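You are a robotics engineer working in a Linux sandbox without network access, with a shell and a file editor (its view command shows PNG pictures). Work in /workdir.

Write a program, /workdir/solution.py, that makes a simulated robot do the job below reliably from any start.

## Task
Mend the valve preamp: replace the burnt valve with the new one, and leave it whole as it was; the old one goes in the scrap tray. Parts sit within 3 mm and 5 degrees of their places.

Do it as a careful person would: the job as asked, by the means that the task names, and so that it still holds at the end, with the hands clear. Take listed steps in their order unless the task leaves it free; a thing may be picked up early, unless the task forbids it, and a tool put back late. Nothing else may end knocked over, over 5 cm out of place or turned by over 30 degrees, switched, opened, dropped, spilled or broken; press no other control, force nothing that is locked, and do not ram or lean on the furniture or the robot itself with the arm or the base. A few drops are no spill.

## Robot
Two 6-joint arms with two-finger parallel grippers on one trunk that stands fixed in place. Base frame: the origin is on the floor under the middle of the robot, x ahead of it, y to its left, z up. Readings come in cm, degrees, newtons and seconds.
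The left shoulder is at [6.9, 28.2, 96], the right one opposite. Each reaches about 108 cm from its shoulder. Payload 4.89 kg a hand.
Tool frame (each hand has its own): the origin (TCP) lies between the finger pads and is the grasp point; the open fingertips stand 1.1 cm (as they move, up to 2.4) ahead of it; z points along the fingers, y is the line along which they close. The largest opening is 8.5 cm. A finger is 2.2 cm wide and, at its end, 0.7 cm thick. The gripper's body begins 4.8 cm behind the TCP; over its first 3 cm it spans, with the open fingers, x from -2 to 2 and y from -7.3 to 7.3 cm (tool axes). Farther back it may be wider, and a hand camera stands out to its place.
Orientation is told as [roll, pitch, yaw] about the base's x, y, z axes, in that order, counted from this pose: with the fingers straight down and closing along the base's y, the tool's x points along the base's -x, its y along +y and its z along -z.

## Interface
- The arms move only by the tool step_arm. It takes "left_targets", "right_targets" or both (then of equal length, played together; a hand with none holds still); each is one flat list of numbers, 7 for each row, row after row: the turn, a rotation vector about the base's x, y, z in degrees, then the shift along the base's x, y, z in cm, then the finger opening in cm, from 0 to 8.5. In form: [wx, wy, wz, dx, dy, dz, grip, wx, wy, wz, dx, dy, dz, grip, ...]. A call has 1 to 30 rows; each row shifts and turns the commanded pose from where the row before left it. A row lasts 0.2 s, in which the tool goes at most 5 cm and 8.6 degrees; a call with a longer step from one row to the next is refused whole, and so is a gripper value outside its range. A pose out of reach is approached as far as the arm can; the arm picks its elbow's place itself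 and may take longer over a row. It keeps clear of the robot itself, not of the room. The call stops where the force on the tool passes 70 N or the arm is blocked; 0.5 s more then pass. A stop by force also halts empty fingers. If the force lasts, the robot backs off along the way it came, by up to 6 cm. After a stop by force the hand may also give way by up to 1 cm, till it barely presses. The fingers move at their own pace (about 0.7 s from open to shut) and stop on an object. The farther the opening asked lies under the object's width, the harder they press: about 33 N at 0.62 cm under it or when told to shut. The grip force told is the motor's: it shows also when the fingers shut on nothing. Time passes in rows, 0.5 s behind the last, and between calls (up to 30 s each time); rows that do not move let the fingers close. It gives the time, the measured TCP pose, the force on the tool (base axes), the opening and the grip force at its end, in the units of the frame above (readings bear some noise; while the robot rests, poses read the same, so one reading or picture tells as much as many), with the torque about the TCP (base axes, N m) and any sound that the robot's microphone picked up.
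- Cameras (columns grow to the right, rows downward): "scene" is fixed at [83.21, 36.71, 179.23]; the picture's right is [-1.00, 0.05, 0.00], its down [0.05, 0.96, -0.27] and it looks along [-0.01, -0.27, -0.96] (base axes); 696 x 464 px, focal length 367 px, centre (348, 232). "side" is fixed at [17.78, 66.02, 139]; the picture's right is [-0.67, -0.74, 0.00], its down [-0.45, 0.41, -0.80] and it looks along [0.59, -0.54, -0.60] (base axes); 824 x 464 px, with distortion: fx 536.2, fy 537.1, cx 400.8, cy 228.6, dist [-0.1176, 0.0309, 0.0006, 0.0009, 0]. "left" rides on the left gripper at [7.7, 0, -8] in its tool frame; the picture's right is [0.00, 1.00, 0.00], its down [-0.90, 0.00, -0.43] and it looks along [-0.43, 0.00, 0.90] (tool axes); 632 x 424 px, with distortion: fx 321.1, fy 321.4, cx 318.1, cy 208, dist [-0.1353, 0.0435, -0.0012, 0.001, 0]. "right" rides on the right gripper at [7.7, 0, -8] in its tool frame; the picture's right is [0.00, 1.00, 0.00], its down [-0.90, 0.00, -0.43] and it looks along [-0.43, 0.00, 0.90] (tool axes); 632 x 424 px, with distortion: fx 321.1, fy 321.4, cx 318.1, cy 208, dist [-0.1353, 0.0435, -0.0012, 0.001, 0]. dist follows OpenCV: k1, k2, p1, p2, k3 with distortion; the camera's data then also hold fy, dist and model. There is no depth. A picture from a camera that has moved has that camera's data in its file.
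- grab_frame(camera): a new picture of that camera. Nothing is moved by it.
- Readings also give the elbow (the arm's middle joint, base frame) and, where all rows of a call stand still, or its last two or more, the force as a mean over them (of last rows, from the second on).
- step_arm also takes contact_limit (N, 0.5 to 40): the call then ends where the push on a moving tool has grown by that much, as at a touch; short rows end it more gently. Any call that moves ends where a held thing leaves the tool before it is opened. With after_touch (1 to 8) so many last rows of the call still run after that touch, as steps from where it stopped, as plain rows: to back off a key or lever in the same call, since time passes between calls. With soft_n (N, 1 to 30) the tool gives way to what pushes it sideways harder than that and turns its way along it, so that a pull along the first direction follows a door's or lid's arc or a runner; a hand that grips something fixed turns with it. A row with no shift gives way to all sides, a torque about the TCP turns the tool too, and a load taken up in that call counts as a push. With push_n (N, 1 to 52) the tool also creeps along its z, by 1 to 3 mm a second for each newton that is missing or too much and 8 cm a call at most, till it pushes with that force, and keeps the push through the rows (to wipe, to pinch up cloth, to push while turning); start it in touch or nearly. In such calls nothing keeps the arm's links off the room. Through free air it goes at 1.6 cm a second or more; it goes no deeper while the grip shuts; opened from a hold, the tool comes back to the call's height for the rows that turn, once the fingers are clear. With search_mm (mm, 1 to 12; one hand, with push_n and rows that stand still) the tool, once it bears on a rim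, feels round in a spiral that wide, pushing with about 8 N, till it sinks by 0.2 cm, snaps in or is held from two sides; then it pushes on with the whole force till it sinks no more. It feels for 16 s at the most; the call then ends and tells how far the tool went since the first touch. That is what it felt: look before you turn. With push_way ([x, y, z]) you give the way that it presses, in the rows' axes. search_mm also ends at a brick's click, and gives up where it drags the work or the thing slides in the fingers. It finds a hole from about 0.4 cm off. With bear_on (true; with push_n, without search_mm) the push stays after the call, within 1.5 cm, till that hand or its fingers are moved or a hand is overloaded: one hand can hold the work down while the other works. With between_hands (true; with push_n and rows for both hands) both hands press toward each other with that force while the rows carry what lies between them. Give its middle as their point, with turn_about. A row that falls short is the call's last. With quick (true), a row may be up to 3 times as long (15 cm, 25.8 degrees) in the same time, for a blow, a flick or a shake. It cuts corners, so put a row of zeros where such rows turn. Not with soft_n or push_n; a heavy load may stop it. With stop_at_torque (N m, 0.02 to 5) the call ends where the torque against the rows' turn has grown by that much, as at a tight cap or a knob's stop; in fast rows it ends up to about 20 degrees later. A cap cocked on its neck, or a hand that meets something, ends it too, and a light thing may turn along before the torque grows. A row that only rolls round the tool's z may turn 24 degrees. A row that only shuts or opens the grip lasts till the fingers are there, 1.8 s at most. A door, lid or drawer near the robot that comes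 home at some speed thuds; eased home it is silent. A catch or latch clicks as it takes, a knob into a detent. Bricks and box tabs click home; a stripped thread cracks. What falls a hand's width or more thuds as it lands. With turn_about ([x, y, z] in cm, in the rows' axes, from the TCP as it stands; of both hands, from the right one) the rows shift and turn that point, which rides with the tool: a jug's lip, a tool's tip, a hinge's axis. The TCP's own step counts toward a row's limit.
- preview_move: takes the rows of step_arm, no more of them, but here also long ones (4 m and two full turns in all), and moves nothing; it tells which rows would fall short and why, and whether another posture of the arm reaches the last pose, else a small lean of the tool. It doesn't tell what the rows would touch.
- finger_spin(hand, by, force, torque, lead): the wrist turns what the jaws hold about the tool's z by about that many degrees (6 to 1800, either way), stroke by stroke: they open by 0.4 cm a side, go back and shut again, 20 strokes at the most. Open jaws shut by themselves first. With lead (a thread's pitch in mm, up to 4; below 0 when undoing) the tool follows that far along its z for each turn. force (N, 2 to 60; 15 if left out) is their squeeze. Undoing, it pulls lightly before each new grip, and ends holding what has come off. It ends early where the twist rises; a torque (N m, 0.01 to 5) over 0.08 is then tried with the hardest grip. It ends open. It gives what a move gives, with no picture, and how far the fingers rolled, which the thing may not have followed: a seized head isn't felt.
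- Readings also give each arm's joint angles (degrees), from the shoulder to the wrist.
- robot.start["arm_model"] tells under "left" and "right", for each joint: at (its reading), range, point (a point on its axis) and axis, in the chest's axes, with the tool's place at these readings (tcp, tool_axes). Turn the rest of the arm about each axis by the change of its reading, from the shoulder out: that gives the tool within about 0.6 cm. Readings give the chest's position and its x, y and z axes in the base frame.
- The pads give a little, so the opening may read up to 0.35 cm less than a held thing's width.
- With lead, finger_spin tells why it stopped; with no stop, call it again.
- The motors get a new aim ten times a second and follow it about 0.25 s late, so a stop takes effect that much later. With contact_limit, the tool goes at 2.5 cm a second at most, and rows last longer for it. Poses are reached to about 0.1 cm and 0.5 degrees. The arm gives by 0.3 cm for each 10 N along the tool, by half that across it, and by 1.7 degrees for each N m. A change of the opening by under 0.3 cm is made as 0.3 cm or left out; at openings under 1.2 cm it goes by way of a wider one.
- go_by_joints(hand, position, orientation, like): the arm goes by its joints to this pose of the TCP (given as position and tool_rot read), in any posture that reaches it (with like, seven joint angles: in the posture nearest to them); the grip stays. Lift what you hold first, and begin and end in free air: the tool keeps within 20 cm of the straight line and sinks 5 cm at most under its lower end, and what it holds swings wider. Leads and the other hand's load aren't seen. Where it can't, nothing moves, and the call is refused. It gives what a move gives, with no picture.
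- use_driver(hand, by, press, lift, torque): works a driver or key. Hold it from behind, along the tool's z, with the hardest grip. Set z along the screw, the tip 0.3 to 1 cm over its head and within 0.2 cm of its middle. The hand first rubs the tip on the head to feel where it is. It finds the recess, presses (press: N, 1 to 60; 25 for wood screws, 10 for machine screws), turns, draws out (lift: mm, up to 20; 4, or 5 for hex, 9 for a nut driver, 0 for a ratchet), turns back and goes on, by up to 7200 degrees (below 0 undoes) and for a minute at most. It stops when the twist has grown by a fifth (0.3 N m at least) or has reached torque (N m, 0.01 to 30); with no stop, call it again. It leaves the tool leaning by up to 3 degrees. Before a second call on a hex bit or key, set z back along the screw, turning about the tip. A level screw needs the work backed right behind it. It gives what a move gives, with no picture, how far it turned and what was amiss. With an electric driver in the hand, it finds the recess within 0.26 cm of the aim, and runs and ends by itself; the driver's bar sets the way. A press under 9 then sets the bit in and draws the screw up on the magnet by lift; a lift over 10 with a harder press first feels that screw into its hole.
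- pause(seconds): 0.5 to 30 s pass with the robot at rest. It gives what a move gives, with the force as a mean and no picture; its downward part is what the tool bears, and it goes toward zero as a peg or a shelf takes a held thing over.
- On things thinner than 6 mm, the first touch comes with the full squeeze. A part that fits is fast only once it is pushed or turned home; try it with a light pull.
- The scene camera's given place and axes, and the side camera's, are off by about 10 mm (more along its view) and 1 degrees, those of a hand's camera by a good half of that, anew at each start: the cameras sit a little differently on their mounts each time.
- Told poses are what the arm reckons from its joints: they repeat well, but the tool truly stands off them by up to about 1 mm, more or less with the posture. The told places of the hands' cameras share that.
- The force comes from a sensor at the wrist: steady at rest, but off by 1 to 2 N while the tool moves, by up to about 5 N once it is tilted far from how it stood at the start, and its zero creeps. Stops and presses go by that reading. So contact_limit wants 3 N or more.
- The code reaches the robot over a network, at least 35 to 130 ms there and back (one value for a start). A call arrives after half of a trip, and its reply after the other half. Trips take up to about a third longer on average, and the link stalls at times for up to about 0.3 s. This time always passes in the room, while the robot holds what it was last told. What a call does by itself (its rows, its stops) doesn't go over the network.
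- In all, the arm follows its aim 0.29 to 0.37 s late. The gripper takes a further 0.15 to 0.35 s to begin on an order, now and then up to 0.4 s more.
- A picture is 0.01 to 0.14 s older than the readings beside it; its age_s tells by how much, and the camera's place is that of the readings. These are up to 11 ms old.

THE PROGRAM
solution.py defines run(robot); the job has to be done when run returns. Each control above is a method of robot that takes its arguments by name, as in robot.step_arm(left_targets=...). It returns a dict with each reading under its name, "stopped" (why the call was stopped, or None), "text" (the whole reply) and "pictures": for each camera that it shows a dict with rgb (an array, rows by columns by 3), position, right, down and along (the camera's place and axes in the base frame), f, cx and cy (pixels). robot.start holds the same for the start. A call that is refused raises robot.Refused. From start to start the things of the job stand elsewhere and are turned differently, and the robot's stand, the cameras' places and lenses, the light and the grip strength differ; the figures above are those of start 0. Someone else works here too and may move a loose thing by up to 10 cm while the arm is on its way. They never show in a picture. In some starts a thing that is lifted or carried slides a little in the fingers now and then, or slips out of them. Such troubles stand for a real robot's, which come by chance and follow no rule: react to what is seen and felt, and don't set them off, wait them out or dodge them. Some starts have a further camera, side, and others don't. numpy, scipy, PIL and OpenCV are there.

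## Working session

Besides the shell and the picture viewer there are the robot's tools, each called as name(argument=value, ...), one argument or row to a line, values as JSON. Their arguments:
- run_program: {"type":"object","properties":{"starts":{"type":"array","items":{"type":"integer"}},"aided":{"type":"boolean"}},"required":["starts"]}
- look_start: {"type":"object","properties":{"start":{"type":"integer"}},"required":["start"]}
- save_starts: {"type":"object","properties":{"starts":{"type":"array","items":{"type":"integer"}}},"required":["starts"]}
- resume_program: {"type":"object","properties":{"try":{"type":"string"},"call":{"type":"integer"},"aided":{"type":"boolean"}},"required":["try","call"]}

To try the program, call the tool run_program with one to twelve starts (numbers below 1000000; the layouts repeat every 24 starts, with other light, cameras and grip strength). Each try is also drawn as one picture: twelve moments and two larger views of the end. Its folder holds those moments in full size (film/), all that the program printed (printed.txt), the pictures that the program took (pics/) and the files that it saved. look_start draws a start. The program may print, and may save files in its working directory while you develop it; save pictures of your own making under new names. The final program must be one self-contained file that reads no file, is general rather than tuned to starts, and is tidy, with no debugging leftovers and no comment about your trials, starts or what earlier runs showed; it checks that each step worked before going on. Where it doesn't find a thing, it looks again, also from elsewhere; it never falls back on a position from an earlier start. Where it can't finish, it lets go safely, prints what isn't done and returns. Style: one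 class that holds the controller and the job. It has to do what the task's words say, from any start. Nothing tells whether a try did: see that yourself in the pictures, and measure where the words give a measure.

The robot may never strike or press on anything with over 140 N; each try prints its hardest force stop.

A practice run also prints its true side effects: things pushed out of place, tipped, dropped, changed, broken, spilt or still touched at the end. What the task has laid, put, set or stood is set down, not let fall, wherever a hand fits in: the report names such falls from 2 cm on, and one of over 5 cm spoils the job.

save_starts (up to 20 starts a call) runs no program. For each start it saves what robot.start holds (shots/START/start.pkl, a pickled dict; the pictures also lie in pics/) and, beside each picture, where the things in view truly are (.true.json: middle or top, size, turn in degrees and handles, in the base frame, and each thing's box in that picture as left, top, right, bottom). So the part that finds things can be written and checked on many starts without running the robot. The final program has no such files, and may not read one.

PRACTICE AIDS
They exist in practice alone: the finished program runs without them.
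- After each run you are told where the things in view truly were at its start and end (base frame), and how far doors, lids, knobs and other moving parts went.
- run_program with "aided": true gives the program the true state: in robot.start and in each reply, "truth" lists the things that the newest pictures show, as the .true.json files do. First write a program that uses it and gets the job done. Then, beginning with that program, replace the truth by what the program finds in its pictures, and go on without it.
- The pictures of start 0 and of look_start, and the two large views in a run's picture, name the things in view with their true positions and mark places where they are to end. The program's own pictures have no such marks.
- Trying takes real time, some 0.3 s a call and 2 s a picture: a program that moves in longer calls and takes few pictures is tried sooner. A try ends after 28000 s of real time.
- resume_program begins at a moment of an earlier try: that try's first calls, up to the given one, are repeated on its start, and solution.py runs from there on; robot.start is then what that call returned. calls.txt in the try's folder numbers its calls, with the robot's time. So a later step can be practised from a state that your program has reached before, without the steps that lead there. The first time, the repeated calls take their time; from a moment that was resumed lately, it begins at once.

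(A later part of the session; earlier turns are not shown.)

```bash
cd /workdir && cat src/20_cam.py src/25_fit.py src/30_survey.py
```

```text
    # ------------------------------------------------------------------ pictures

    def snap(self, camera):
        self.take_in(self.robot.pause(seconds=0.6))
        picture = self.robot.grab_frame(camera=camera)["pictures"][camera]
        return self.view_of(camera, picture)

    def view_of(self, camera, picture):
        axes = np.stack([picture["right"], picture["down"], picture["along"]], -1)
        told = frame(picture["position"], Rotation.from_matrix(axes).as_matrix())
        return SimpleNamespace(
            camera=camera, rgb=np.asarray(picture["rgb"], np.float32), told=told,
            focal=np.array([picture["f"], picture.get("fy", picture["f"])]),
            middle=np.array([picture["cx"], picture["cy"]]) - 0.5,
            dist=np.array(picture.get("dist", np.zeros(5)), float),
            tool=told @ np.linalg.inv(CAMERA) if camera in HANDS else None,
            opening=self.width(camera) if camera in HANDS else None)

    def eye(self, view):
        return nudged(view.told, self.mount[view.camera])

    def project(self, view, points, eye=None):
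        """Pixels of points; those behind or far beside the camera land outside the picture."""
        eye = self.eye(view) if eye is None else eye
        local = (points - eye[:3, 3]) @ eye[:3, :3]
        x, y = np.moveaxis(np.clip(local[..., :2] / np.maximum(local[..., 2:], 1e-3), -2, 2), -1, 0)
        k1, k2, p1, p2, _ = view.dist
        r2 = x * x + y * y
        scale = 1 + k1 * r2 + k2 * r2 * r2
        return view.middle + view.focal * np.stack([x * scale + 2 * p1 * x * y + p2 * (r2 + 2 * x * x),
                                                    y * scale + 2 * p2 * x * y + p1 * (r2 + 2 * y * y)], -1)

    @staticmethod
    def sample(image, pixels):
        """An image's values at pixels of any shape; nothing (zero) outside it."""
        flat = pixels.reshape(-1, 2).astype(np.float32)
        padded = np.resize(flat, (len(flat) // 512 + 1, 512, 2))
        values = cv2.remap(image, padded, None, cv2.INTER_LINEAR).reshape((-1,) + image.shape[2:])
        return values[:len(flat)].reshape(pixels.shape[:-1] + image.shape[2:])

    @staticmethod
    def ground(middle, reach, step, height):
        """A square grid of points at one height."""
        ticks = np.arange(-reach, reach + step / 2, step)
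        return np.stack(np.meshgrid(middle[0] + ticks, middle[1] + ticks, [height], indexing="ij"), -1)[:, :, 0]

    def viewpoint(self, hand, target, distance, sight, spin=None):
        """A free tool pose from which the hand's camera sees the target, about along the line of sight."""
        leans = [np.eye(3)] + [turn(turn(Z, way) @ X, tilt) for tilt, way in
                               product(range(10, 70, 10), range(0, 360, 30))]
        axes = (np.array(leans)[:, None] @ turn(Z, np.arange(0, 360, 15)) @ TOOL_DOWN).reshape(-1, 3, 3)
        rays = axes @ unit([-0.36, 0, 0.93])
        poses = frame(target - distance * rays - axes @ CAMERA[:3, 3], axes)
        joints, room = self.joints_for(hand, poses)
        wish = self.joints_for(hand, self.tool(hand))[0][5] if spin is None else spin
        cost = (angle_between(rays, sight) + 0.15 * angle_between(axes[..., 2], -Z)
                + (0.06 if spin is None else 0.4) * np.abs(joints[:, 5] - wish))
        order = [i for i in np.argsort(cost) if room[i] > 3]
        for first in range(0, len(order), 50):
            batch = poses[order[first:first + 50]]
            free = self.clearance(hand, batch, self.width(hand), load=self.load(hand)) > 2
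            if free.any():
                return batch[np.argmax(free)]
        return None

    def look(self, hand, target, distance, sight=-Z, spin=None):
        for extra in (0, 4, 9, 15):
            pose = self.viewpoint(hand, np.asarray(target), distance + extra, sight, spin)
            if pose is not None:
                self.travel(hand, pose)
                return self.snap(hand)
        raise RuntimeError(f"the {hand} hand has no view of {np.round(target)}")

    # ------------------------------------------------------------------ finding the preamp

    def spot_preamp(self, view):
        """The preamp's rough pose from one picture, by its cool-coloured deck and three bright rings."""
        step, red, blue = 0.5, view.rgb[..., 0], view.rgb[..., 2]
        cool = np.clip((np.log((blue + 8) / (red + 8)) + 0.26) / 0.22, 0, 1)
        bright = np.log(view.rgb.mean(axis=2) + 8)
        deck_grid = self.ground((70, 0), 70, step, self.desk + DECK[2])
        deck = self.sample(cool, self.project(view, deck_grid))
        tops = self.sample(bright, self.project(view, deck_grid + SHIELD[2] * Z))
        tops = np.clip(tops - cv2.GaussianBlur(tops, (0, 0), 5), -0.5, 0.5)
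        patch, best = self.ground((0, 0), 17, step, 0)[..., :2], (-np.inf, None)
        for yaw in range(-180, 180, 4):
            local = patch @ turn(Z, yaw)[:2, :2]
            outside = np.max(np.abs(local) - DECK[:2] / 2, axis=-1)
            rim, around = (outside < 0) & (outside > -1.6), (outside > 1.5) & (outside < 4)
            apart = np.min(np.linalg.norm(local[:, :, None] - SOCKETS[:, :2], axis=-1), axis=-1)
            ring, between = (apart > 0.7) & (apart < 1.5), (apart > 1.9) & (apart < 2.7)
            score = (cv2.filter2D(deck, -1, rim / rim.sum() - around / around.sum())
                     + ndimage.maximum_filter(cv2.filter2D(tops, -1, ring / ring.sum() - between / between.sum()), 3))
            if score.max() > best[0]:
                cell = np.unravel_index(np.argmax(score), score.shape)
                best = score.max(), frame(deck_grid[cell] - DECK[2] * Z, turn(Z, yaw))
        return best

    # ------------------------------------------------------------------ matching outlines

    def uncovered(self, view):
        """The pixels that the camera's own fingers and palm leave free."""
        free = np.zeros(view.rgb.shape[:2], np.uint8)
        free[3:-3, 3:-3] = 1
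        if view.tool is not None:
            tip, pad = self.fingertip(view.opening), view.opening / 2
            for side, block in product((-1, 1), (((-1.1, 1.1), (pad, pad + 1.4), (tip, tip - 4)),
                                                 ((-2, 2.1), (pad - 0.1, pad + 3.4), (tip - 3.9, tip - 6.5)),
                                                 ((-2, 2.1), (0, pad + 1), (-4.6, -7)))):
                corners = carry(view.tool, np.array(list(product(*block))) * (1, side, 1))
                cv2.fillConvexPoly(free, cv2.convexHull(self.project(view, corners).round().astype(np.int32)), 0)
        return cv2.erode(free, np.ones((3, 3))).astype(np.float32)

    def in_sight(self, view, points, solids=()):
        seen = self.sample(self.uncovered(view), self.project(view, points)) > 0.99
        for solid in solids:
            seen[seen] = ~hides(solid, points[seen], self.eye(view)[:3, 3])
        return seen

    @staticmethod
    def tones(rgb):
        """Brightness and hue on a scale where grain is even; a change of hue counts for more."""
        root = np.sqrt(rgb + 4)
        grey = root.mean(axis=-1, keepdims=True)
        return np.concatenate([grey, 1.7 * (root - grey)], axis=-1)

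    def edge_field(self, view, blur):
        """For each pixel the direction of its edge, as a vector of twice the angle and a length up to one."""
        tone = cv2.GaussianBlur(self.tones(view.rgb), (0, 0), 0.9) * np.float32([1, 0.6, 0.6, 0.6])
        dx, dy = (cv2.Sobel(tone, -1, *order) / 8 for order in ((1, 0), (0, 1)))
        field = np.dstack([np.sum(dx * dx - dy * dy, axis=-1), np.sum(2 * dx * dy, axis=-1)])
        field *= (self.uncovered(view) / (np.sum(dx * dx + dy * dy, axis=-1) + 0.05))[..., None]
        return cv2.GaussianBlur(field, (0, 0), blur)

    def scores(self, views, part, poses, slack):
        """How well the part's outline runs along the pictures' edges at each pose, give or take slack cm."""
        points = (part.outline[:, :3] + part.outline[:, 9:] * part.outline[:, 6:9]).T.astype(np.float32)
        along = part.outline[:, 3:6].T.astype(np.float32)
        total, count = np.zeros(len(poses)), np.zeros(len(poses))
        for view in views:
            eye, middles = self.eye(view), carry(poses, [part.size[2] / 2 * Z])[:, 0]
            seen = np.flatnonzero(self.in_sight(view, middles))
            if len(seen) == 0:
                continue
            scale = view.focal[0] / np.median(np.linalg.norm(middles[seen] - eye[:3, 3], axis=1))
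            field = self.edge_field(view, max(0.5, slack * scale))
            for chunk in np.array_split(seen, 1 + len(seen) // 800):
                local = np.linalg.inv(eye) @ (facing(poses[chunk], eye[:3, 3]) if part.round else poses[chunk])
                axes, origin = (local[:, :3, i].astype(np.float32).swapaxes(0, 1) for i in (slice(3), slice(3, 4)))
                (x, y, z), (u, v, w) = axes @ points + origin, axes @ along
                x, y = x / z, y / z
                u, v, spread = u - x * w, v - y * w, np.minimum(x * x + y * y, 4)
                spread = 1 + spread * (float(view.dist[0]) + float(view.dist[1]) * spread)
                columns, rows = (float(f) * spread * at + float(c) for f, at, c in zip(view.focal, (x, y), view.middle))
                found = cv2.remap(field, columns, rows, cv2.INTER_LINEAR)
                total[chunk] += np.mean((found[..., 0] * (v * v - u * u) - found[..., 1] * 2 * u * v)
                                        / (u * u + v * v + 1e-6), axis=1)
            count[seen] += 1
        return total / np.maximum(count, len(views) / 2)

    def contour(self, view, outline, pose):
        """Where an outline's points lie for this camera, and their directions."""
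        points = carry(pose, outline[:, :3])
        along, outward = outline[:, 3:6] @ pose[:3, :3].T, outline[:, 6:9] @ pose[:3, :3].T
        across = unit(np.cross(along, points - self.eye(view)[:3, 3]))
        across *= np.where(np.sum(across * outward, axis=1) < 0, -1, 1)[:, None]
        return points + outline[:, 9:] * across, along

    def finger_outline(self, opening):
        """The light side faces of both fingers, in the tool frame."""
        tip, pad = self.fingertip(opening), opening / 2
        lines = [((y, -0.5), (y, -3.4)) for y in (0.1, 0.62)] + [((0.2, z), (0.52, z)) for z in (-0.27, -3.69)]
        return np.vstack([edge(*((1.1, side * (pad + y), tip + z) for y, z in line), step=0.08 + 0.3 * (i < 2))
                          for side in (-1, 1) for i, line in enumerate(lines)])

    def best_slide(self, view, pixels, normal, slide):
        """The shift in the picture that lays most of an outline on edges."""
        tone = cv2.GaussianBlur(self.tones(view.rgb), (0, 0), 1.2)
        shifts = self.ground((0, 0), slide, max(1.0, slide / 20), 0)[..., :2].reshape(-1, 1, 2)
        change = self.sample(tone, pixels + shifts + 1.5 * normal) - self.sample(tone, pixels + shifts - 1.5 * normal)
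        return shifts[np.argmax(np.minimum(np.linalg.norm(change, axis=-1), 1.0).sum(axis=1))]

    def match_edges(self, view, points, along, slide, reach):
        """For each point: the nearest strong edge across its line, that line's normal, the edge's weight."""
        pixels = self.project(view, points)
        ahead = unit(self.project(view, points + 0.01 * along) - pixels)
        normal = ahead[:, ::-1] * (1, -1)
        if slide:
            pixels = pixels + self.best_slide(view, pixels, normal, slide)
        steps = np.arange(-reach - 1, reach + 1.01, 0.5)
        comb = (pixels[:, None, None] + steps[:, None, None] * normal[:, None, None]
                + np.arange(-2, 3)[:, None] * ahead[:, None, None])
        tone = self.tones(self.sample(view.rgb, comb).mean(axis=2))
        strength, steps = np.linalg.norm(tone[:, 2:] - tone[:, :-2], axis=-1), steps[1:-1]
        peaks = (strength[:, 1:-1] >= strength[:, :-2]) & (strength[:, 1:-1] >= strength[:, 2:])
        merit = peaks * np.sqrt(strength[:, 1:-1]) * np.exp(-0.5 * (steps[1:-1] / (0.8 * reach)) ** 2)
        best, row = np.argmax(merit, axis=1) + 1, np.arange(len(points))
        before, at, after = (strength[row, best + i] for i in (-1, 0, 1))
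        offset = steps[best] + 0.25 * (after - before) / np.maximum(2 * at - before - after, 1e-6)
        weight = np.clip((at - 0.12) / 0.5, 0, 1) * peaks.any(axis=1)
        return pixels + np.clip(offset, -reach, reach)[:, None] * normal, normal, weight

    def fit(self, views, thing, pose, free, rounds, solids=(), calibrate=(), axes=np.eye(3)):
        """Move a thing, and the named cameras on their mounts, till its outline lies on edges in the views.

        free tells how far it may be off along and about the axes. Each round tells how many pixels
        the whole outline may slide, and how far each point then looks for its edge.
        Gives the pose and the share of the outline that found an edge."""
        free, pivot = np.asarray(free, float), frame(carry(pose, thing.size[2] / 2 * Z), axes)
        loose, within, change, share = np.flatnonzero(free), np.linalg.inv(pivot) @ pose, np.zeros(6), 0.0
        for slide, reach in rounds:
            matches = []
            for view in views:
                points, along = self.contour(view, thing.outline, facing(pose, self.eye(view)[:3, 3]) if thing.round else pose)
                seen = self.in_sight(view, points, solids)
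                if seen.any():
                    matches.append((view, True, carry(np.linalg.inv(pose), points[seen]),
                                    *self.match_edges(view, points[seen], along[seen], slide, reach)))
                if view.camera in calibrate and view.tool is not None:
                    points, along = self.contour(view, self.finger_outline(view.opening), view.tool)
                    matches.append((view, False, points, *self.match_edges(view, points, along, slide, reach)))
            if not matches:
                return pose, 0.0

            def misfit(values):
                change[loose] = values[:len(loose)]
                self.mount.update(zip(calibrate, values[len(loose):].reshape(-1, 6).copy()))
                moved = nudged(pivot, change) @ within
                return np.concatenate(
                    [weight * np.sum((self.project(view, carry(moved, at) if moves else at) - found) * normal, axis=1)
                     for view, moves, at, found, normal, weight in matches]
                    + [0.3 * change[loose] / free[loose]] + [0.3 * self.mount[camera] for camera in calibrate])

            guess = np.concatenate([change[loose]] + [self.mount[camera] for camera in calibrate])
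            result = least_squares(misfit, guess, loss="cauchy", f_scale=0.15 + 0.15 * reach + 0.1 * slide, max_nfev=15)
            weights = np.concatenate([match[-1] for match in matches])
            errors = np.abs(misfit(result.x)[:len(weights)])
            share = np.mean((weights > 0.3) & (errors < weights))
            pose = nudged(pivot, change) @ within
        return pose, share

    # ------------------------------------------------------------------ the survey

    def survey(self):
        """Look at the preamp and the desk round it from several sides with each hand."""
        for hand in HANDS:
            out = unit((self.amp[:3, 3] - self.arms[hand].base) * (1, 1, 0))
            aside = np.cross(out, Z) * self.arms[hand].sense
            middle = carry(self.amp, (0, 0, DECK[2]))
            for shift, sight, spin in ((6 * aside - 3 * out, 0.9 * out, 0), (3 * aside, 0.3 * out + 0.4 * aside, -80),
                                       (8 * aside + 3 * out, 0.3 * out, 0), (6 * aside, 0.2 * out - 0.4 * aside, 80),
                                       (5 * aside, 0 * out, 160), (24 * aside + 2 * out, -0.1 * aside, 80),
                                       (24 * aside - 2 * out, 0.3 * out + 0.2 * aside, 0)):
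                self.views.append(self.look(hand, middle + shift, 36, sight - Z, spin * self.arms[hand].sense))

    def calibrate(self):
        """Measure the preamp's pose, and how the hands' cameras sit, from its edges and the fingers'."""
        sharp = SimpleNamespace(outline=preamp_outline(SOCKETS), size=DECK, round=False)
        rough = SimpleNamespace(outline=np.vstack([sharp.outline, rectangle(SOCKETS[1] + CAGE[2] * Z, CAGE)]),
                                size=DECK, round=False)
        for thing, rounds in ((rough, ((56, 6),)), (rough, ((24, 5), (10, 4))), (sharp, ((4, 3), (0, 2), (0, 1.5)))):
            hiding = preamp_solids(self.amp) + [box(self.amp @ frame(SOCKETS[1]), CAGE - (0, 0, 1.3))]
            self.amp, share = self.fit(self.views, thing, self.amp, (2, 2, 1, 0, 0, 3), rounds, hiding, HANDS)
        self.desk = self.amp[2, 3]
        return share

    def find_preamp(self):
        """Spot the preamp in the scene camera's picture, then measure it with the hands' cameras."""
        view = self.view_of("scene", self.robot.start["pictures"]["scene"])
        for _ in range(3):
            self.amp, self.views = self.spot_preamp(view)[1], []
            self.survey()
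            if self.calibrate() > 0.8 or self.calibrate() > 0.6:
                self.fixed = preamp_solids(self.amp)
                self.give_seat(self.cage, SOCKETS[1])
                return
            self.mount = {camera: np.zeros(6) for camera in self.mount}
            self.desk = USUAL_DESK_HEIGHT
            for hand in HANDS:
                self.stand_aside(hand)
            view = self.snap("scene")
        raise RuntimeError("the preamp was not found")

    def give_seat(self, part, place):
        part.seat, part.seated = frame(place), True
        part.pose = self.amp @ part.seat

    def check_preamp(self, view):
        """Measure the preamp anew from where the hand stands, which takes out the arm's own small errors."""
        shielded = [at for i, at in enumerate(SOCKETS) if i != self.socket or self.shield.seated]
        thing = SimpleNamespace(outline=preamp_outline(shielded), size=DECK, round=False)
        hiding = self.solids([self.cage] if self.cage.seated else [])
        if self.cage.seated:
            hiding.append(box(self.cage.pose, CAGE - (0, 0, 1.3)))
        if self.hold is not None:
            hiding.append(self.shape(self.hold.part, view.tool @ np.linalg.inv(self.hold.pose)))
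        pose, share = self.fit([view], thing, self.amp, (0.3, 0.3, 0, 0, 0, 0.3), ((0, 4), (0, 2.5), (0, 2)), hiding)
        if share > 0.5:
            self.amp = pose
            for part in self.parts:
                if part.seated:
                    part.pose = pose @ part.seat
        return share

    def find_burnt(self):
        """The burnt valve shows a brown top through its shield, the sound ones a silver top."""
        tops = carry(self.amp, SOCKETS + (VALVE_SEAT + 5.7) * Z)
        spots = tops[:, None] + np.vstack([arc(0 * Z, radius, 16)[:, :3] for radius in (0.15, 0.3, 0.45)])
        brown = np.zeros(len(SOCKETS))
        for distance in (28, 22, 34):
            view = self.look(self.nearer(tops[1]), tops[1], distance)
            self.check_preamp(view)
            red, _, blue = np.moveaxis(self.sample(view.rgb, self.project(view, spots)), -1, 0)
            brown += np.median(np.log((red + 6) / (blue + 6)), axis=1)
            if np.diff(np.sort(brown))[-1] > 0.2:
                self.socket = int(np.argmax(brown))
                self.fixed = preamp_solids(self.amp, self.socket)
                self.give_seat(self.shield, SOCKETS[self.socket])
                self.give_seat(self.burnt, SOCKETS[self.socket] + VALVE_SEAT * Z)
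                self.new.seat = self.burnt.seat
                return
        raise RuntimeError("no valve looks burnt")

    def nearer(self, point):
        if self.hold is not None:
            return self.hold.hand
        return min(HANDS, key=lambda hand: np.linalg.norm(self.arms[hand].base - point))
```

```bash
cd /workdir && cat src/35_map.py src/50_plan.py dev.py; cat sm.py off.py show.py
```

```text
    # ------------------------------------------------------------------ the map of the desk

    def tint(self, view):
        """For each pixel, how far its brightness and its hue are from those of the desk's top."""
        logs = np.log(cv2.medianBlur(cv2.GaussianBlur(view.rgb, (0, 0), 0.8), 5) + 6)
        around = self.ground(self.amp[:3, 3], 45, 0.7, self.desk).reshape(-1, 3)
        around = around[self.in_sight(view, around, self.solids())]
        if self.map is None:
            around = around[np.argsort(distance_to(box(self.amp, DECK), around))[:1500]]
        else:
            around = around[self.look_up(self.map.bare, around) > 0.99]
        change = logs - np.median(self.sample(logs, self.project(view, np.vstack([around, self.amp[:3, 3]]))), axis=0)
        grey = change.mean(axis=-1)
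        return np.dstack([grey, np.linalg.norm(change - grey[..., None], axis=-1)])

    def look_up(self, layer, points):
        return self.sample(layer, (points[..., 1::-1] - self.map.cells[0, 0, 1::-1]) / MAP_STEP)

    def draw_map(self):
        """Mark where the survey saw the desk's top bare, and carve out what may stand on the rest."""
        self.map = None
        cells = self.ground(self.amp[:3, 3], 48, MAP_STEP, self.desk)
        seen = np.array([self.in_sight(view, cells, self.solids()) for view in self.views])
        tints = np.array([self.sample(self.tint(view), self.project(view, cells)) for view in self.views])
        like = seen & (tints[..., 1] < 0.055) & (tints[..., 0] < 0.4) & (tints[..., 0] > -0.55)
        bare = ndimage.binary_opening(like.sum(axis=0) >= np.maximum(0.55 * seen.sum(axis=0), 2), np.ones((5, 5)))
        labels = ndimage.label(bare)[0]
        sizes = np.bincount(labels.ravel()) * MAP_STEP ** 2
        bare &= np.isin(labels, labels[(distance_to(box(self.amp, DECK), cells) < 6) & (sizes[labels] > 40)])
        if not bare.any():
            raise RuntimeError("the desk's top cannot be made out")
        back = cells @ self.amp[:3, 0]
        counts, bins = np.histogram(back[bare], np.arange(back.min(), back.max(), 0.6))
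        front = bins[np.argmax(counts > 0.4 * counts.max())]
        self.map = SimpleNamespace(
            cells=cells, bare=np.float32(bare & (back > front + 0.5)), through=np.zeros((len(MAP_LEVELS) - 1,) + bare.shape, bool),
            empty=(back < front + 0.5) | (distance_to(box(self.amp, DECK), cells) < 0.8))
        self.carve(self.views)

    def carve(self, views):
        """Clear the space through which the views see the desk's top."""
        grid = self.map
        top = cv2.dilate(grid.bare, np.ones((13, 13)))
        for view in views:
            grey, hue = np.moveaxis(self.tint(view), -1, 0)
            other = cv2.morphologyEx(np.uint8((hue > 0.11) | (grey > 0.5) | (grey < -0.9)), cv2.MORPH_OPEN, np.ones((2, 2)))
            clear = 1 - cv2.morphologyEx(np.float32(other), cv2.MORPH_CLOSE, np.ones((7, 7)))
            eye = self.eye(view)[:3, 3]
            for through, level in zip(grid.through, MAP_LEVELS):
                doubtful = ~through & ~grid.empty
                points = grid.cells[doubtful] + level * Z
                behind = eye + (points - eye) * (eye[2] - self.desk) / max(eye[2] - self.desk - level, 0.1)
                seen = self.sample(clear, self.project(view, points)) * self.look_up(top, behind) > 0.5
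                seen[seen] = self.in_sight(view, behind[seen], self.solids())
                through[doubtful] = seen
        height = np.append(0, MAP_LEVELS[1:])[np.cumprod(~grid.through, axis=0).sum(axis=0)] * ~grid.empty
        grid.height = np.maximum(height, TALLEST * ndimage.binary_closing(height > 15, np.ones((15, 15))))
        self.update_map()

    def update_map(self):
        """Leave the parts to their own shapes, and tell for each level how far off the nearest thing is."""
        grid = self.map
        for part in self.parts:
            if part.pose is not None:
                apart = distance_to(self.shape(part), grid.cells + (self.middle(part)[2] - self.desk) * Z)
                grid.empty |= (apart < (0.25 if part.round else 0.7)) | (apart < 1.3) & (grid.height < 1.3)
        grid.height = grid.height * ~grid.empty
        grid.apart = [MAP_STEP * (cv2.distanceTransform(np.uint8(grid.height < level), cv2.DIST_L2, 5).clip(0.5, 200) - 0.5)
                      for level in MAP_LEVELS[1:]]

    def clutter_distance(self, points):
        """Distance of points from what the map shows; before there is one, from all that might be."""
        high = points[..., 2] - self.desk
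        if self.map is None:
            return high - TALLEST
        gap = np.full(high.shape, np.inf)
        for apart, level in zip(self.map.apart, MAP_LEVELS[1:]):
            gap = np.minimum(gap, np.hypot(self.look_up(apart, points), np.maximum(high - level, 0)))
        return gap

    # ------------------------------------------------------------------ choosing grasps and places

    def grips(self, part):
        """Ways to hold a part, cheapest first: the tool's pose in its frame, the width held, the opening to come with."""
        radius, length, ways = part.size[0] / 2, part.size[2], []
        for tilt, side in product((0, 10, 20, 30, 45, 60, 70, 80, 90, 100, 110, 120, 135), (1, -1)):
            if not part.round and tilt > 30 or tilt == 0 and side < 0:
                continue
            # On a round part the pads reach past its axis as far as the desk allows when it lies, or a little less.
            sine, cosine = np.sin(np.radians(tilt)), abs(np.cos(np.radians(tilt)))
            for spin, offset, short in product((0,) if part.round else (90, 270),
                                               (0, 0.7, -0.7, 1.4, -1.4, -2.0) if tilt >= 60 else (0,),
                                               (0, 0.25, 0.5) if 45 < tilt < 135 else (0,)):
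                depth = (radius - 0.25 - short - 1.1 * cosine) / sine if part.round and tilt >= 30 else 0.0
                axes = turn(Z, spin) @ turn(Y, side * tilt) @ TOOL_DOWN
                point = (length / 2 + offset) * Z + (depth - self.fingertip(2 * radius)) * axes[:, 2]
                ways.append((frame(point, axes), 2 * radius, abs(offset) + 4 * short + tilt / 200))
        for side, offset, short in product((1, -1), (0, 0.6, -0.6), (0, 0.35)) if part.lies else ():
            point = (radius - 0.25 - short - self.fingertip(length), offset, length / 2)
            ways.append((frame(point, np.stack([side * Y, side * Z, X], -1)), length, 6 + abs(offset) + 2 * short))
        return sorted((SimpleNamespace(part=part, pose=pose, width=width, opening=width + play,
                                       cost=cost + extra + 2.5 * self.end_on(part, pose))
                       for pose, width, cost in ways for play, extra in ((1.6, 0.0), (0.8, 1.6))), key=lambda grip: grip.cost)

    @staticmethod
    def end_on(part, pose):
        """Whether the hand's camera would see no more than the dome of a valve that is held so."""
        return part.lies and angle_between((pose @ CAMERA)[:3, 3] - part.size[2] / 2 * Z, Z) < 30

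    @staticmethod
    def spins(part, poses):
        """For each pose of a part, all that are the same to it."""
        if not part.round:
            return poses[:, None]
        return facing(poses, poses[:, :3, 3] + (0.01, 0, 1))[:, None] @ frame(axes=turn(Z, np.arange(0, 360, 7.5)))

    def tool_poses(self, hand, grip, poses, rise):
        """For each pose of a part, the tool poses that hold it so, and how awkward it is to rise from each."""
        tools = self.spins(grip.part, poses) @ grip.pose
        tilt, slope = angle_between(tools[..., :3, 2], -Z), np.abs(angle_between(tools[..., :3, 1], Z) - 90)
        usable = (tilt < 80) & (slope < 25)
        costs = np.where(usable, (tilt / 45) ** 2 + slope / 8, np.inf)
        joints, room = self.joints_for(hand, tools[usable])
        room = np.minimum(room, self.joints_for(hand, shifted(tools[usable], rise * Z))[1])
        costs[usable] += np.where(room > 0, np.maximum(15 - room, 0) / 10 + np.abs(joints[:, 5]) / 400, np.inf)
        for failed in self.failed:
            costs += 3 * (np.abs(tools - failed).max(axis=(-2, -1)) < 0.6)
        return tools, costs

    def tightness(self, hand, grip, tools):
        """The cost of how near the hand comes to other things, open or shut, at each tool pose."""
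        gap = np.minimum(*(self.clearance(hand, tools, at, [grip.part]) for at in (grip.opening, grip.width)))
        return np.where(gap > 0.15, np.interp(gap, (0.15, 0.45, 1), (3.5, 1.1, 0)), np.inf)

    def easiest(self, hand, grip, poses, costs, rise, like=None):
        """The cost, and the tool pose, of the easiest way to hold the part at one of the poses.

        With like, a tool pose that was chosen before, that one is kept if it still serves."""
        tools, awkward = self.tool_poses(hand, grip, poses, rise)
        tools, costs = tools.reshape(-1, 4, 4), np.ravel(awkward + np.asarray(costs)[:, None])
        if like is not None:
            costs += 5 * np.abs(tools - like).max(axis=(1, 2))
        order = np.argsort(costs)[:min(240, np.isfinite(costs).sum())]
        for first in range(0, len(order), 60):
            batch = order[first:first + 60]
            total = costs[batch] + self.tightness(hand, grip, tools[batch])
            if np.isfinite(total.min()):
                return total.min(), tools[batch[np.argmin(total)]]
        return np.inf, None

    def choose_grip(self, part, places, rise):
        """The hand and grip that take the part most easily from where it is to one of its places, or None."""
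        best, least, (goals, costs) = None, np.inf, places(part)
        for grip, hand in product(self.grips(part), HANDS):
            if grip.cost + np.min(costs) > least:
                break
            cost, take = self.easiest(hand, grip, part.pose[None], [grip.cost], max(HOVER, part.lift))
            if cost + np.min(costs) < least:
                cost += self.easiest(hand, grip, goals, costs, rise)[0]
                if cost < least:
                    best, least = SimpleNamespace(**vars(grip), hand=hand, take=take, effort=cost), cost
        return best

    def seating_costs(self, part, poses):
        """How hard it would be to take a lying part from each of the poses straight to its seat."""
        least = np.full(len(poses), 10.0)
        for grip, hand in product([grip for grip in self.grips(part) if 0.2 < grip.cost < 0.33], HANDS):
            tools, costs = self.tool_poses(hand, grip, poses, HOVER)
            tools, costs = tools[np.arange(len(poses)), np.argmin(costs, axis=1)], costs.min(axis=1)
            costs += grip.cost + self.easiest(hand, grip, *self.seat_place(part), part.lift)[0]
            better = costs < least
            least[better] = np.minimum(least[better], costs[better] + self.tightness(hand, grip, tools[better]))
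        return least

    def parking(self, part):
        """Poses on bare desk, clear of the work, at which a part can be put by; and their costs.

        What is laid down is laid so that it can go from there to its seat."""
        cells, lying = self.map.cells, part.lies or is_lying(part.last if part.pose is None else part.pose)
        inland = MAP_STEP * cv2.distanceTransform(np.uint8(self.map.bare), cv2.DIST_L2, 5)
        room = np.float32(self.gaps(cells + Z, [part]))
        crowding = np.maximum(4 - inland, 0) + np.maximum(7 - room, 0) * 0.4
        for other in (self.new, self.tray):
            if other is not part and other.pose is not None and not other.seated:
                crowding += np.maximum(12 - distance_to(self.shape(other), cells + Z), 0) * (0.3 if other.round else 0.1)
        crowding += 0.06 * np.linalg.norm(cells - carry(self.amp, (-12, 0, 0)), axis=-1)
        crowding = np.float32(np.where((inland > 1.9) & (room > 3.2), crowding, 1000))
        step = 7 if lying else 3
        spots = cells[::step, ::step][crowding[::step, ::step] < 1000]
        ways = heading(self.amp[:3, 0]) + np.arange(0, 360, 20 if lying else 360 if part.round else 15)
        poses, balls = self.resting(part, spots, ways, lying), self.body(part)
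        costs = self.look_up(crowding, carry(poses, balls if lying else balls[balls[:, 2] < 1.1])).max(axis=1)
        order = np.argsort(costs)[:min(1500 if lying else 500, np.sum(costs < 100))]
        if len(order) == 0:
            raise RuntimeError(f"there is no room on the desk for the {part.name}")
        poses, costs = poses[order], costs[order] - costs.min()
        return poses, costs + self.seating_costs(part, poses) if lying else costs

    def tray_places(self, part):
        """Poses in which a valve lies in the tray, and their costs."""
        spots = carry(self.tray.pose, self.ground((0, 0), 1.2, 1.2, TRAY_FLOOR).reshape(-1, 3))
        poses = self.resting(part, spots, heading(self.tray.pose[:3, 0]) + np.arange(0, 360, 15), True)
        ends = carry(np.linalg.inv(self.tray.pose) @ poses, self.body(part))[..., :2]
        margin = (TRAY[:2] / 2 - np.abs(ends)).min(axis=(1, 2))
        return poses[margin > 2.2], 0.5 * (3.5 - margin[margin > 2.2])

    def seat_place(self, part):
        return (self.amp @ part.seat)[None], np.zeros(1)


import pickle, time, traceback, builtins
LOG=open('log.txt','w')
def log(*a): builtins.print(*a,file=LOG,flush=True)
np.set_printoptions(precision=2,suppress=True,linewidth=200)
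class Spy:
    def __init__(s,r): s.r=r; s.start=r.start; s.Refused=r.Refused; s.truth=r.start.get('truth'); s.n=0
    def __getattr__(s,k):
        f=getattr(s.r,k)
        def g(**kw):
            rep=f(**kw); s.n+=1
            if k=='grab_frame': s.truth=rep.get('truth')
            if k=='step_arm':
                h='left' if 'left_targets' in kw else 'right'; o={a:b for a,b in kw.items() if 'targets' not in a}
                ex=[x[:150].replace('tool went since the first touch','') for x in rep['text'].split('\n') if x.startswith(('heard','the '))]
                if o or ex or rep['stopped'] or (len(kw[h+'_targets'])==7 and (kw[h+'_targets'][5]==-.2 or kw[h+'_targets']==[0]*7)):
                    log(f'      #{s.n} t{rep["t"]:.0f}',h[0],rep[h+'_position'],rep[h+'_tool_rot'],'F',rep[h+'_wrist_force'],'w',rep[h+'_width'],*o.values(),(rep['stopped'] or '').split(': ',1)[-1][:60].replace('the force on the tool changed by as much as was asked; the c','TOUCH').replace('it sank and bears again, or is held from two sides; the comm','IN'),*ex)
            return rep
        return g
class Dev(ValveJob):
    nv=0; depth=0
    def snap(self,camera):
        v=ValveJob.snap(self,camera); v.n=self.nv; self.nv+=1
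        d=dict(vars(v)); d['rgb']=d['rgb'].astype('u1'); d['truth']=self.robot.truth
        d['state']=dict(amp=self.amp,mount=dict(self.mount),desk=self.desk,socket=self.socket,fixed=self.fixed,hold=self.hold and (self.hold.part.name,self.hold.pose),parts=[(p.pose,p.last,p.seat,p.seated) for p in self.parts])
        pickle.dump(d,open(f'v{v.n:02d}.pkl','wb')); return v
    def err(self,part,pose):
        nm={'cage':'valve cage','shield':'valve shield'}.get(part.name,part.name)
        T=[t for t in self.robot.truth or [] if t['name']==nm and 'centre' in t]
        if not T or pose is None: return ''
        m=self.middle(part,pose); t=min(T,key=lambda t:np.linalg.norm(m-t['centre']))
        return f'err {m-t["centre"]} tilt {angle_between(pose[:3,2],Z):.0f}/{t["tilt"]}'
    def sharpen(self,*a,**k):
        r=ValveJob.sharpen(self,*a,**k); self.sc=getattr(self,'sc',[])[-3:]+[round(r[1],2)]; return r
    def calibrate(self):
        r=ValveJob.calibrate(self); log('calibrate %.2f'%r,self.amp[:3,3],'%.1f'%heading(self.amp[:3,0])); return r
    def check_preamp(self,v):
        a=self.amp; r=ValveJob.check_preamp(self,v); log(f'   amp v{v.n} %.2f'%r,self.amp[:3,3]-a[:3,3],'%.2f'%(heading(self.amp[:3,0])-heading(a[:3,0]))); return r
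    def measure(self,views,part,pose):
        r=ValveJob.measure(self,views,part,pose); log(f'   measure {part.name} v{views[0].n} %.2f'%r[1],r[2],self.middle(part,r[0]),self.err(part,r[0])); return r
    def confirm(self,part,v):
        a=part.pose
        try: ValveJob.confirm(self,part,v)
        finally: log(f'   confirm {part.name} v{v.n}','' if part.seated else self.sc[-1],None if part.pose is None else self.middle(part)-self.middle(part,a),self.err(part,part.pose if part.pose is not None else a))
    def check_hold(self,v):
        a=self.hold.pose; ValveJob.check_hold(self,v); p=self.hold.part
        log(f'   hold {p.name} v{v.n}',*self.sc[-3:],'' if np.allclose(a,self.hold.pose) else f'SLID {(self.hold.pose-a)[:3,3]} {angle_between(a[2,:3],self.hold.pose[2,:3]):.0f}',self.err(p,v.tool@np.linalg.inv(self.hold.pose)))
    def choose_grip(self,part,*a):
        t=time.time(); g=ValveJob.choose_grip(self,part,*a)
        log(f' grip {part.name} #{self.robot.n}',g and f'{g.hand} tilt {angle_between(g.pose[:3,2],-Z):.0f} cam {"up" if g.take[2,0]>0 else "down"} open {g.opening:.1f} cost {g.cost:.1f}/{g.effort:.1f} at {g.take[:3,3]}','%.1fs'%(time.time()-t)); return g
    def bring_over(self,*a):
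        g=ValveJob.bring_over(self,*a); log('   give',g[:3,3],'tilt %.0f'%angle_between(g[:3,2],-Z)); return g
    def find(self,part):
        log(' find',part.name,f'#{self.robot.n}'); ValveJob.find(self,part)
    def find_burnt(self):
        ValveJob.find_burnt(self); log(' socket',self.socket)
    def press(self,hand,part,*a):
        log('   press',carry(part.pose,part.size[2]*Z)+self.fingertip(part.press)*Z); ValveJob.press(self,hand,part,*a)
def print(*a): log('!!',*a); builtins.print(*a)
def run(robot):
    j=Dev(Spy(robot))
    try: j.run()
    except Exception: log(traceback.format_exc()); builtins.print('CRASH')
    j.map and pickle.dump(dict(bare=j.map.bare>0,height=j.map.height.astype('f2'),corner=j.map.cells[0,0],empty=j.map.empty),open('map.pkl','wb')); log('end t',j.reply['t'],'calls',j.robot.n)
import sys,glob,re
for a in sys.argv[1:]:
  for d in sorted(glob.glob(f'runs/{a}*'),key=lambda d:(d[:9],int(d.split('start')[1]))):
    try: L=open(d+'/log.txt').read().splitlines()
    except: print(d,'no log'); continue
    s=int(d.split('start')[1]); print(f'== {d[5:]} L{s%24}',L[-1][:40],'relays',sum('grip new' in l for l in L)-1,'searches',sum('[0, 0, -1]' in l for l in L))
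    for l in L:
        big=False; m=re.search(r'err \[(.*?)\]',l)
        if m: big=max(abs(float(x)) for x in m.group(1).split())>.35
        if l.startswith('!!') and 'mended' not in l or 'SLID' in l or big or 'Error' in l or 'thud' in l or 'force on the tool passed' in l or 'blocked' in l: print('  ',l.strip()[:190])
import pickle,glob,json,time,sys,types,numpy as np,cv2
np.set_printoptions(precision=2,suppress=True,linewidth=170)
src=''.join(open(f).read() for f in sorted(glob.glob('/workdir/src/*.py')))
exec(compile(src,'sol','exec'),globals())
def job(s):
    r=types.SimpleNamespace(start=pickle.load(open(f'/workdir/shots/{s}/start.pkl','rb')))
    return ValveJob(r)
def truth(s,name):
    for f in glob.glob(f'/workdir/shots/{s}/pics/*.true.json'):
        for t in json.load(open(f))['things']:
            if t['name']==name and 'centre' in t: return t
    for k in (s%24,s%24+24):
        for f in glob.glob(f'/workdir/shots/{k}/pics/*.true.json'):
            for t in json.load(open(f))['things']:
                if t['name']==name and 'centre' in t: return t
    return dict(centre=[0,0,0],yaw=0)
def true_amp(s):
    t=truth(s%24,'valve cage'); R=turn(Z,t['yaw']+90)
    return frame(np.array([*t['centre'][:2],71])+R@[3,0,0],R)
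from vm import mont
RUNS={int(d.split('start')[1]):d for d in sorted(glob.glob('/workdir/runs/00[789]_start*'))}
def loadv(f):
    v=types.SimpleNamespace(**pickle.load(open(f,'rb'))); v.rgb=v.rgb.astype('f4')
    if v.tool is not None: v.tool=v.told@np.linalg.inv(CAMERA)
    return v
def views(s,tag='survey'): return [loadv(f) for f in sorted(glob.glob(RUNS[s]+f'/v*_{tag}.pkl'))]
def draw(j,v,pts,col=(0,255,0),sc=1,im=None):
    im=cv2.resize(v.rgb.astype('u1'),None,fx=sc,fy=sc,interpolation=cv2.INTER_CUBIC) if im is None else im
    for p in (j.project(v,pts).reshape(-1,2)+.5)*sc-.5:
        if 0<=p[0]<im.shape[1]-1 and 0<=p[1]<im.shape[0]-1: im[int(round(p[1])),int(round(p[0]))]=col
    return im
def restore(run,n):
    """job in the state of view n of a dev run"""
    d=glob.glob(f'/workdir/runs/{run}*')[0]; s=int(d.split('start')[1]); j=job(s%24); v=loadv(f'{d}/v{n:02d}.pkl'); S=v.state
    j.amp,j.mount,j.desk,j.socket,j.fixed=S['amp'],dict(S['mount']),S['desk'],S['socket'],S['fixed']
    for p,(a,b,c,e) in zip(j.parts,S['parts']): p.pose,p.last,p.seat,p.seated=a,b,c,e
    if S['hold']:
        p=[p for p in j.parts if p.name==S['hold'][0]][0]; j.hold=types.SimpleNamespace(part=p,pose=S['hold'][1],hand=v.camera,width=p.size[0])
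    return j,v
def overlay(j,v,p,pose,im=None,col=(0,255,0)):
    pts=j.contour(v,p.outline,facing(pose,j.eye(v)[:3,3]) if p.round else pose)[0]
    im=v.rgb.astype('u1') if im is None else im
    for q in j.project(v,pts):
        if abs(q).max()<2000: cv2.circle(im,(int(round(q[0])),int(round(q[1]))),1,col,-1)
    return im
def with_map(j,run):
    M=pickle.load(open(glob.glob(f'/workdir/runs/{run}*')[0]+'/map.pkl','rb')); n=M['bare'].shape[0]
    cells=M['corner']+MAP_STEP*np.stack(np.meshgrid(np.arange(n),np.arange(n),[0],indexing='ij'),-1)[:,:,0]
    j.map=types.SimpleNamespace(cells=cells,bare=np.float32(M['bare']),height=M['height'].astype('f8'),empty=M['empty']); j.update_map(); return j
def set_tool(j,hand,pose,width=8.5):
    j.reply=dict(j.reply); j.reply[hand+'_position']=pose[:3,3]; j.reply[hand+'_tool_rot']=Rotation.from_matrix(pose[:3,:3]@TOOL_DOWN).as_euler('xyz',degrees=True); j.reply[hand+'_width']=width
def rest_pose(j,hand): return j.arm_at(hand, np.array([-22 * j.arms[hand].sense, 2, 90, 0, 0, 0], float))[0]
from off import *
# show.py cols scale run:n,n,n ...
ims=[]
for a in sys.argv[3:]:
    run,ns=a.split(':')
    for n in ns.split(','):
        j,v=restore(run,int(n)); im=(255*(v.rgb/255)**.8).astype('u1')
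        if j.hold: overlay(j,v,j.hold.part,v.tool@np.linalg.inv(j.hold.pose),im)
        for p in j.parts:
            if p.pose is not None: overlay(j,v,p,p.pose,im,(0,255,255))
        cv2.putText(im,f'{run}:{n}',(5,20),0,.6,(255,255,0),2); ims.append(im)
mont('v/a.png',ims,int(sys.argv[1]),float(sys.argv[2]))
```

```bash
cd /workdir && for s in 58 59 62; do echo == $s; grep -n -A14 'hold shield' runs/020_start$s/log.txt | grep -v -e confirm -e 'grip ' | tail -n +8 | head -42 | cut -c1-330; done
```

```text
== 58
48-      #141 t283 r [85.39, -1.72, 81.14] [0.1, -60.0, 29.8] F [2.7, -0.6, 1.3] w 2.07  heard: pop
49-   hold burnt valve v31 0.61 0.54 0.61  err [-0.07 -0.09 -0.28] tilt 90/90
51-   give [ 82.29 -16.39  74.48] tilt 30
52-      #147 t297 r [82.32, -16.33, 74.3] [0.6, 30.0, 75.5] F [1.1, 0.4, 0.9] w 2.07 3.5 TOUCH
--
94:   hold shield v39 0.48 0.44 0.48  err [ 0.1   0.07 -0.07] tilt 0/1
95-   amp v39 0.91 [-0.05 -0.11  0.  ] -0.08
96-   give [86.71 -1.01 81.37] tilt 10
97-      #227 t436 r [86.71, -1.0, 82.05] [0.2, -10.0, 37.4] F [0.1, 0.5, 1.2] w 2.83 5 TOUCH
98-      #228 t437 r [86.7, -1.0, 82.05] [0.2, -10.0, 37.4] F [0.3, 0.6, 1.7] w 2.83 5 TOUCH
99-      #229 t444 r [86.91, -0.82, 82.03] [0.3, -9.5, 36.1] F [-0.5, -0.7, 0.7] w 2.83 10 5 [0, 0, -1] IN the right : [0.24, 0.16, 0.0]
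100-      #230 t445 r [86.9, -0.81, 82.03] [0.3, -9.5, 36.1] F [-0.4, -0.2, 0.6] w 2.83 5 TOUCH
101-   press [87.03 -0.76 84.77]
102-      #235 t453 r [87.93, -0.17, 85.81] [-0.1, -5.9, 29.9] F [0.0, 0.8, 2.1] w 1.56 4 TOUCH
103-      #236 t454 r [87.93, -0.17, 85.81] [-0.1, -5.9, 29.9] F [0.4, 0.5, 1.9] w 1.56 4 TOUCH
104-      #237 t455 r [87.93, -0.16, 85.8] [-0.2, -5.9, 29.9] F [0.2, 0.5, 4.1] w 1.56 
105-      #238 t456 r [87.93, -0.16, 85.79] [-0.2, -6.0, 29.9] F [-0.1, 0.5, 7.5] w 1.56 
106-      #239 t457 r [87.93, -0.15, 85.78] [-0.2, -6.0, 29.9] F [-0.5, 0.4, 10.5] w 1.56 
107-      #240 t458 r [87.93, -0.15, 85.77] [-0.2, -6.0, 29.9] F [-0.9, 0.1, 14.5] w 1.56 
108-      #241 t459 r [87.94, -0.14, 85.77] [-0.3, -6.0, 29.9] F [-1.3, -0.1, 17.1] w 1.56 
--
126:   hold shield v55 0.49 0.47 0.49  err [ 0.07  0.1  -0.11] tilt 0/1
127-   amp v55 0.93 [0.01 0.   0.  ] 0.01
128-   give [86.72 -1.01 81.37] tilt 10
129-      #313 t602 r [86.8, -1.0, 81.96] [0.0, -9.9, 37.3] F [0.3, 1.0, 0.5] w 2.89 5 
130-      #314 t604 r [86.79, -0.97, 81.54] [0.0, -9.9, 37.3] F [0.2, 0.7, 0.8] w 2.89 5 TOUCH
131-      #315 t605 r [86.79, -0.97, 81.54] [0.0, -9.9, 37.3] F [0.0, 0.7, 0.5] w 2.89 5 TOUCH
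132-   press [87.04 -0.76 84.77]
133-      #320 t614 r [87.65, -0.13, 85.05] [0.1, -6.3, 44.7] F [0.2, 0.7, 1.3] w 1.56 4 TOUCH
134-      #321 t615 r [87.66, -0.13, 85.05] [0.1, -6.3, 44.7] F [-0.2, 0.8, 1.3] w 1.56 4 TOUCH
135-      #322 t616 r [87.66, -0.13, 85.04] [0.1, -6.3, 44.7] F [-0.2, 0.7, 3.3] w 1.56 
136-      #323 t617 r [87.68, -0.12, 85.03] [0.1, -6.4, 44.8] F [-0.3, 0.7, 6.3] w 1.56 
137-      #324 t618 r [87.73, -0.13, 85.02] [0.0, -6.4, 44.8] F [-0.5, 0.8, 9.7] w 1.56 
138-      #325 t619 r [87.74, -0.18, 85.0] [0.0, -6.5, 44.8] F [-0.4, 1.5, 12.5] w 1.56 
139-      #326 t620 r [87.79, -0.09, 84.95] [0.0, -6.5, 44.8] F [-0.4, 1.2, 15.7] w 1.56 
140-      #327 t620 r [87.75, -0.12, 84.95] [0.0, -6.6, 44.8] F [0.2, 1.5, 17.9] w 1.56 
== 59
35-      #116 t257 r [85.15, 8.18, 81.25] [-0.5, -60.3, 30.9] F [-1.5, -0.6, -0.9] w 2.09  heard: pop
36-   hold burnt valve v26 0.53 0.51 0.55  err [ 0.04  0.01 -0.04] tilt 90/89
38-   give [82.63 -8.42 74.6 ] tilt 30
39-      #122 t271 r [82.56, -8.37, 74.56] [-0.7, 29.9, -60.8] F [-0.1, -0.3, -0.9] w 2.09 3.5 TOUCH
--
81:   hold shield v34 0.24 0.13 0.24  err [ 0.05  0.08 -0.55] tilt 0/0
82-   amp v34 0.67 [-0.13 -0.    0.  ] 0.84
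83-   give [87.02  9.3  81.52] tilt 0
84-      #203 t424 l [87.05, 9.34, 82.11] [0.1, -0.3, -37.4] F [-0.2, 0.0, 0.1] w 2.84 5 
85-      #204 t425 l [87.07, 9.32, 81.81] [0.0, -0.3, -37.4] F [0.2, -0.1, 0.8] w 2.84 5 TOUCH
86-      #205 t426 l [87.07, 9.32, 81.81] [0.0, -0.3, -37.4] F [0.2, 0.0, 0.5] w 2.84 5 TOUCH
87-   press [87.02  9.3  84.89]
88-      #210 t434 l [87.08, 9.27, 85.7] [-0.3, 0.2, -44.2] F [0.0, -0.1, 1.6] w 1.55 4 TOUCH
89-      #211 t435 l [87.08, 9.26, 85.7] [-0.3, 0.2, -44.2] F [0.1, 0.0, 1.2] w 1.55 4 TOUCH
90-      #212 t436 l [87.09, 9.29, 85.7] [-0.3, 0.1, -44.2] F [-0.8, -0.2, 3.6] w 1.55 
91-      #213 t437 l [87.1, 9.28, 85.69] [-0.3, 0.0, -44.2] F [-0.8, 0.3, 7.1] w 1.55 
92-      #214 t438 l [87.11, 9.27, 85.69] [-0.3, 0.0, -44.3] F [-1.6, 0.7, 10.5] w 1.55 
93-      #215 t439 l [87.11, 9.28, 85.69] [-0.2, -0.1, -44.3] F [-1.8, 0.8, 13.8] w 1.55 
94-      #216 t440 l [87.1, 9.29, 85.68] [-0.2, -0.1, -44.2] F [-2.7, 1.2, 17.0] w 1.55 
95-      #217 t441 l [87.09, 9.29, 85.67] [-0.2, -0.2, -44.2] F [-2.3, 1.1, 19.9] w 1.6 
== 62
35-      #115 t247 r [80.18, 3.21, 81.19] [-0.6, -60.1, 30.6] F [0.0, 4.4, -2.3] w 2.09  heard: pop
36-   hold burnt valve v26 0.58 0.57 0.58  err [-0.03 -0.1   0.02] tilt 90/90
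38-   give [ 77.32 -11.41  74.52] tilt 30
39-      #121 t261 r [77.33, -11.39, 74.57] [0.5, 30.1, 75.2] F [-0.1, -1.5, 2.1] w 2.09 3.5 TOUCH
--
78:   hold shield v34 0.41 0.38 0.41  err [ 0.07  0.02 -0.02] tilt 0/0
79-   amp v34 0.75 [ 0.06 -0.14  0.  ] -0.25
80:   hold shield v35 0.34 0.32 0.34  err [ 0.08 -0.02 -0.08] tilt 0/0
81-   amp v35 0.70 [ 0.02 -0.01  0.  ] -0.01
82-   give [82.11  4.13 81.44] tilt 0
83-      #203 t409 l [82.13, 4.11, 82.32] [0.0, -0.2, -30.3] F [0.3, 0.1, 0.4] w 2.88 5 TOUCH
84-      #204 t410 l [82.13, 4.11, 82.32] [-0.1, -0.2, -30.3] F [0.3, 0.3, 1.0] w 2.88 5 TOUCH
85-      #205 t417 l [81.87, 4.43, 82.3] [0.0, -0.7, -31.2] F [1.8, 0.0, 1.6] w 2.88 10 5 [0, 0, -1] IN the left : [-0.25, 0.34, -0.02]
86-      #206 t418 l [81.86, 4.41, 82.3] [0.0, -0.7, -31.2] F [0.9, -0.1, 1.5] w 2.88 5 TOUCH
87-   press [82.11  4.13 84.8 ]
88-      #211 t425 l [81.9, 4.42, 85.74] [0.0, -0.2, -30.2] F [-0.1, 0.4, 0.6] w 1.56 4 TOUCH
89-      #212 t426 l [81.9, 4.42, 85.74] [0.0, -0.2, -30.2] F [0.2, 0.3, 1.1] w 1.56 4 TOUCH
90-      #213 t427 l [81.9, 4.41, 85.73] [0.0, -0.3, -30.2] F [-0.4, 0.8, 3.9] w 1.56 
91-      #214 t428 l [81.91, 4.41, 85.73] [0.1, -0.3, -30.3] F [-1.0, 0.9, 7.4] w 1.56 
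92-      #215 t429 l [81.92, 4.4, 85.73] [0.1, -0.4, -30.3] F [-1.6, 1.2, 10.7] w 1.56 
93-      #216 t430 l [81.9, 4.42, 85.73] [0.1, -0.4, -30.3] F [-1.9, 1.0, 14.5] w 1.56 
94-      #217 t431 l [81.92, 4.4, 85.73] [0.1, -0.4, -30.3] F [-3.2, 1.6, 17.5] w 1.56 
```

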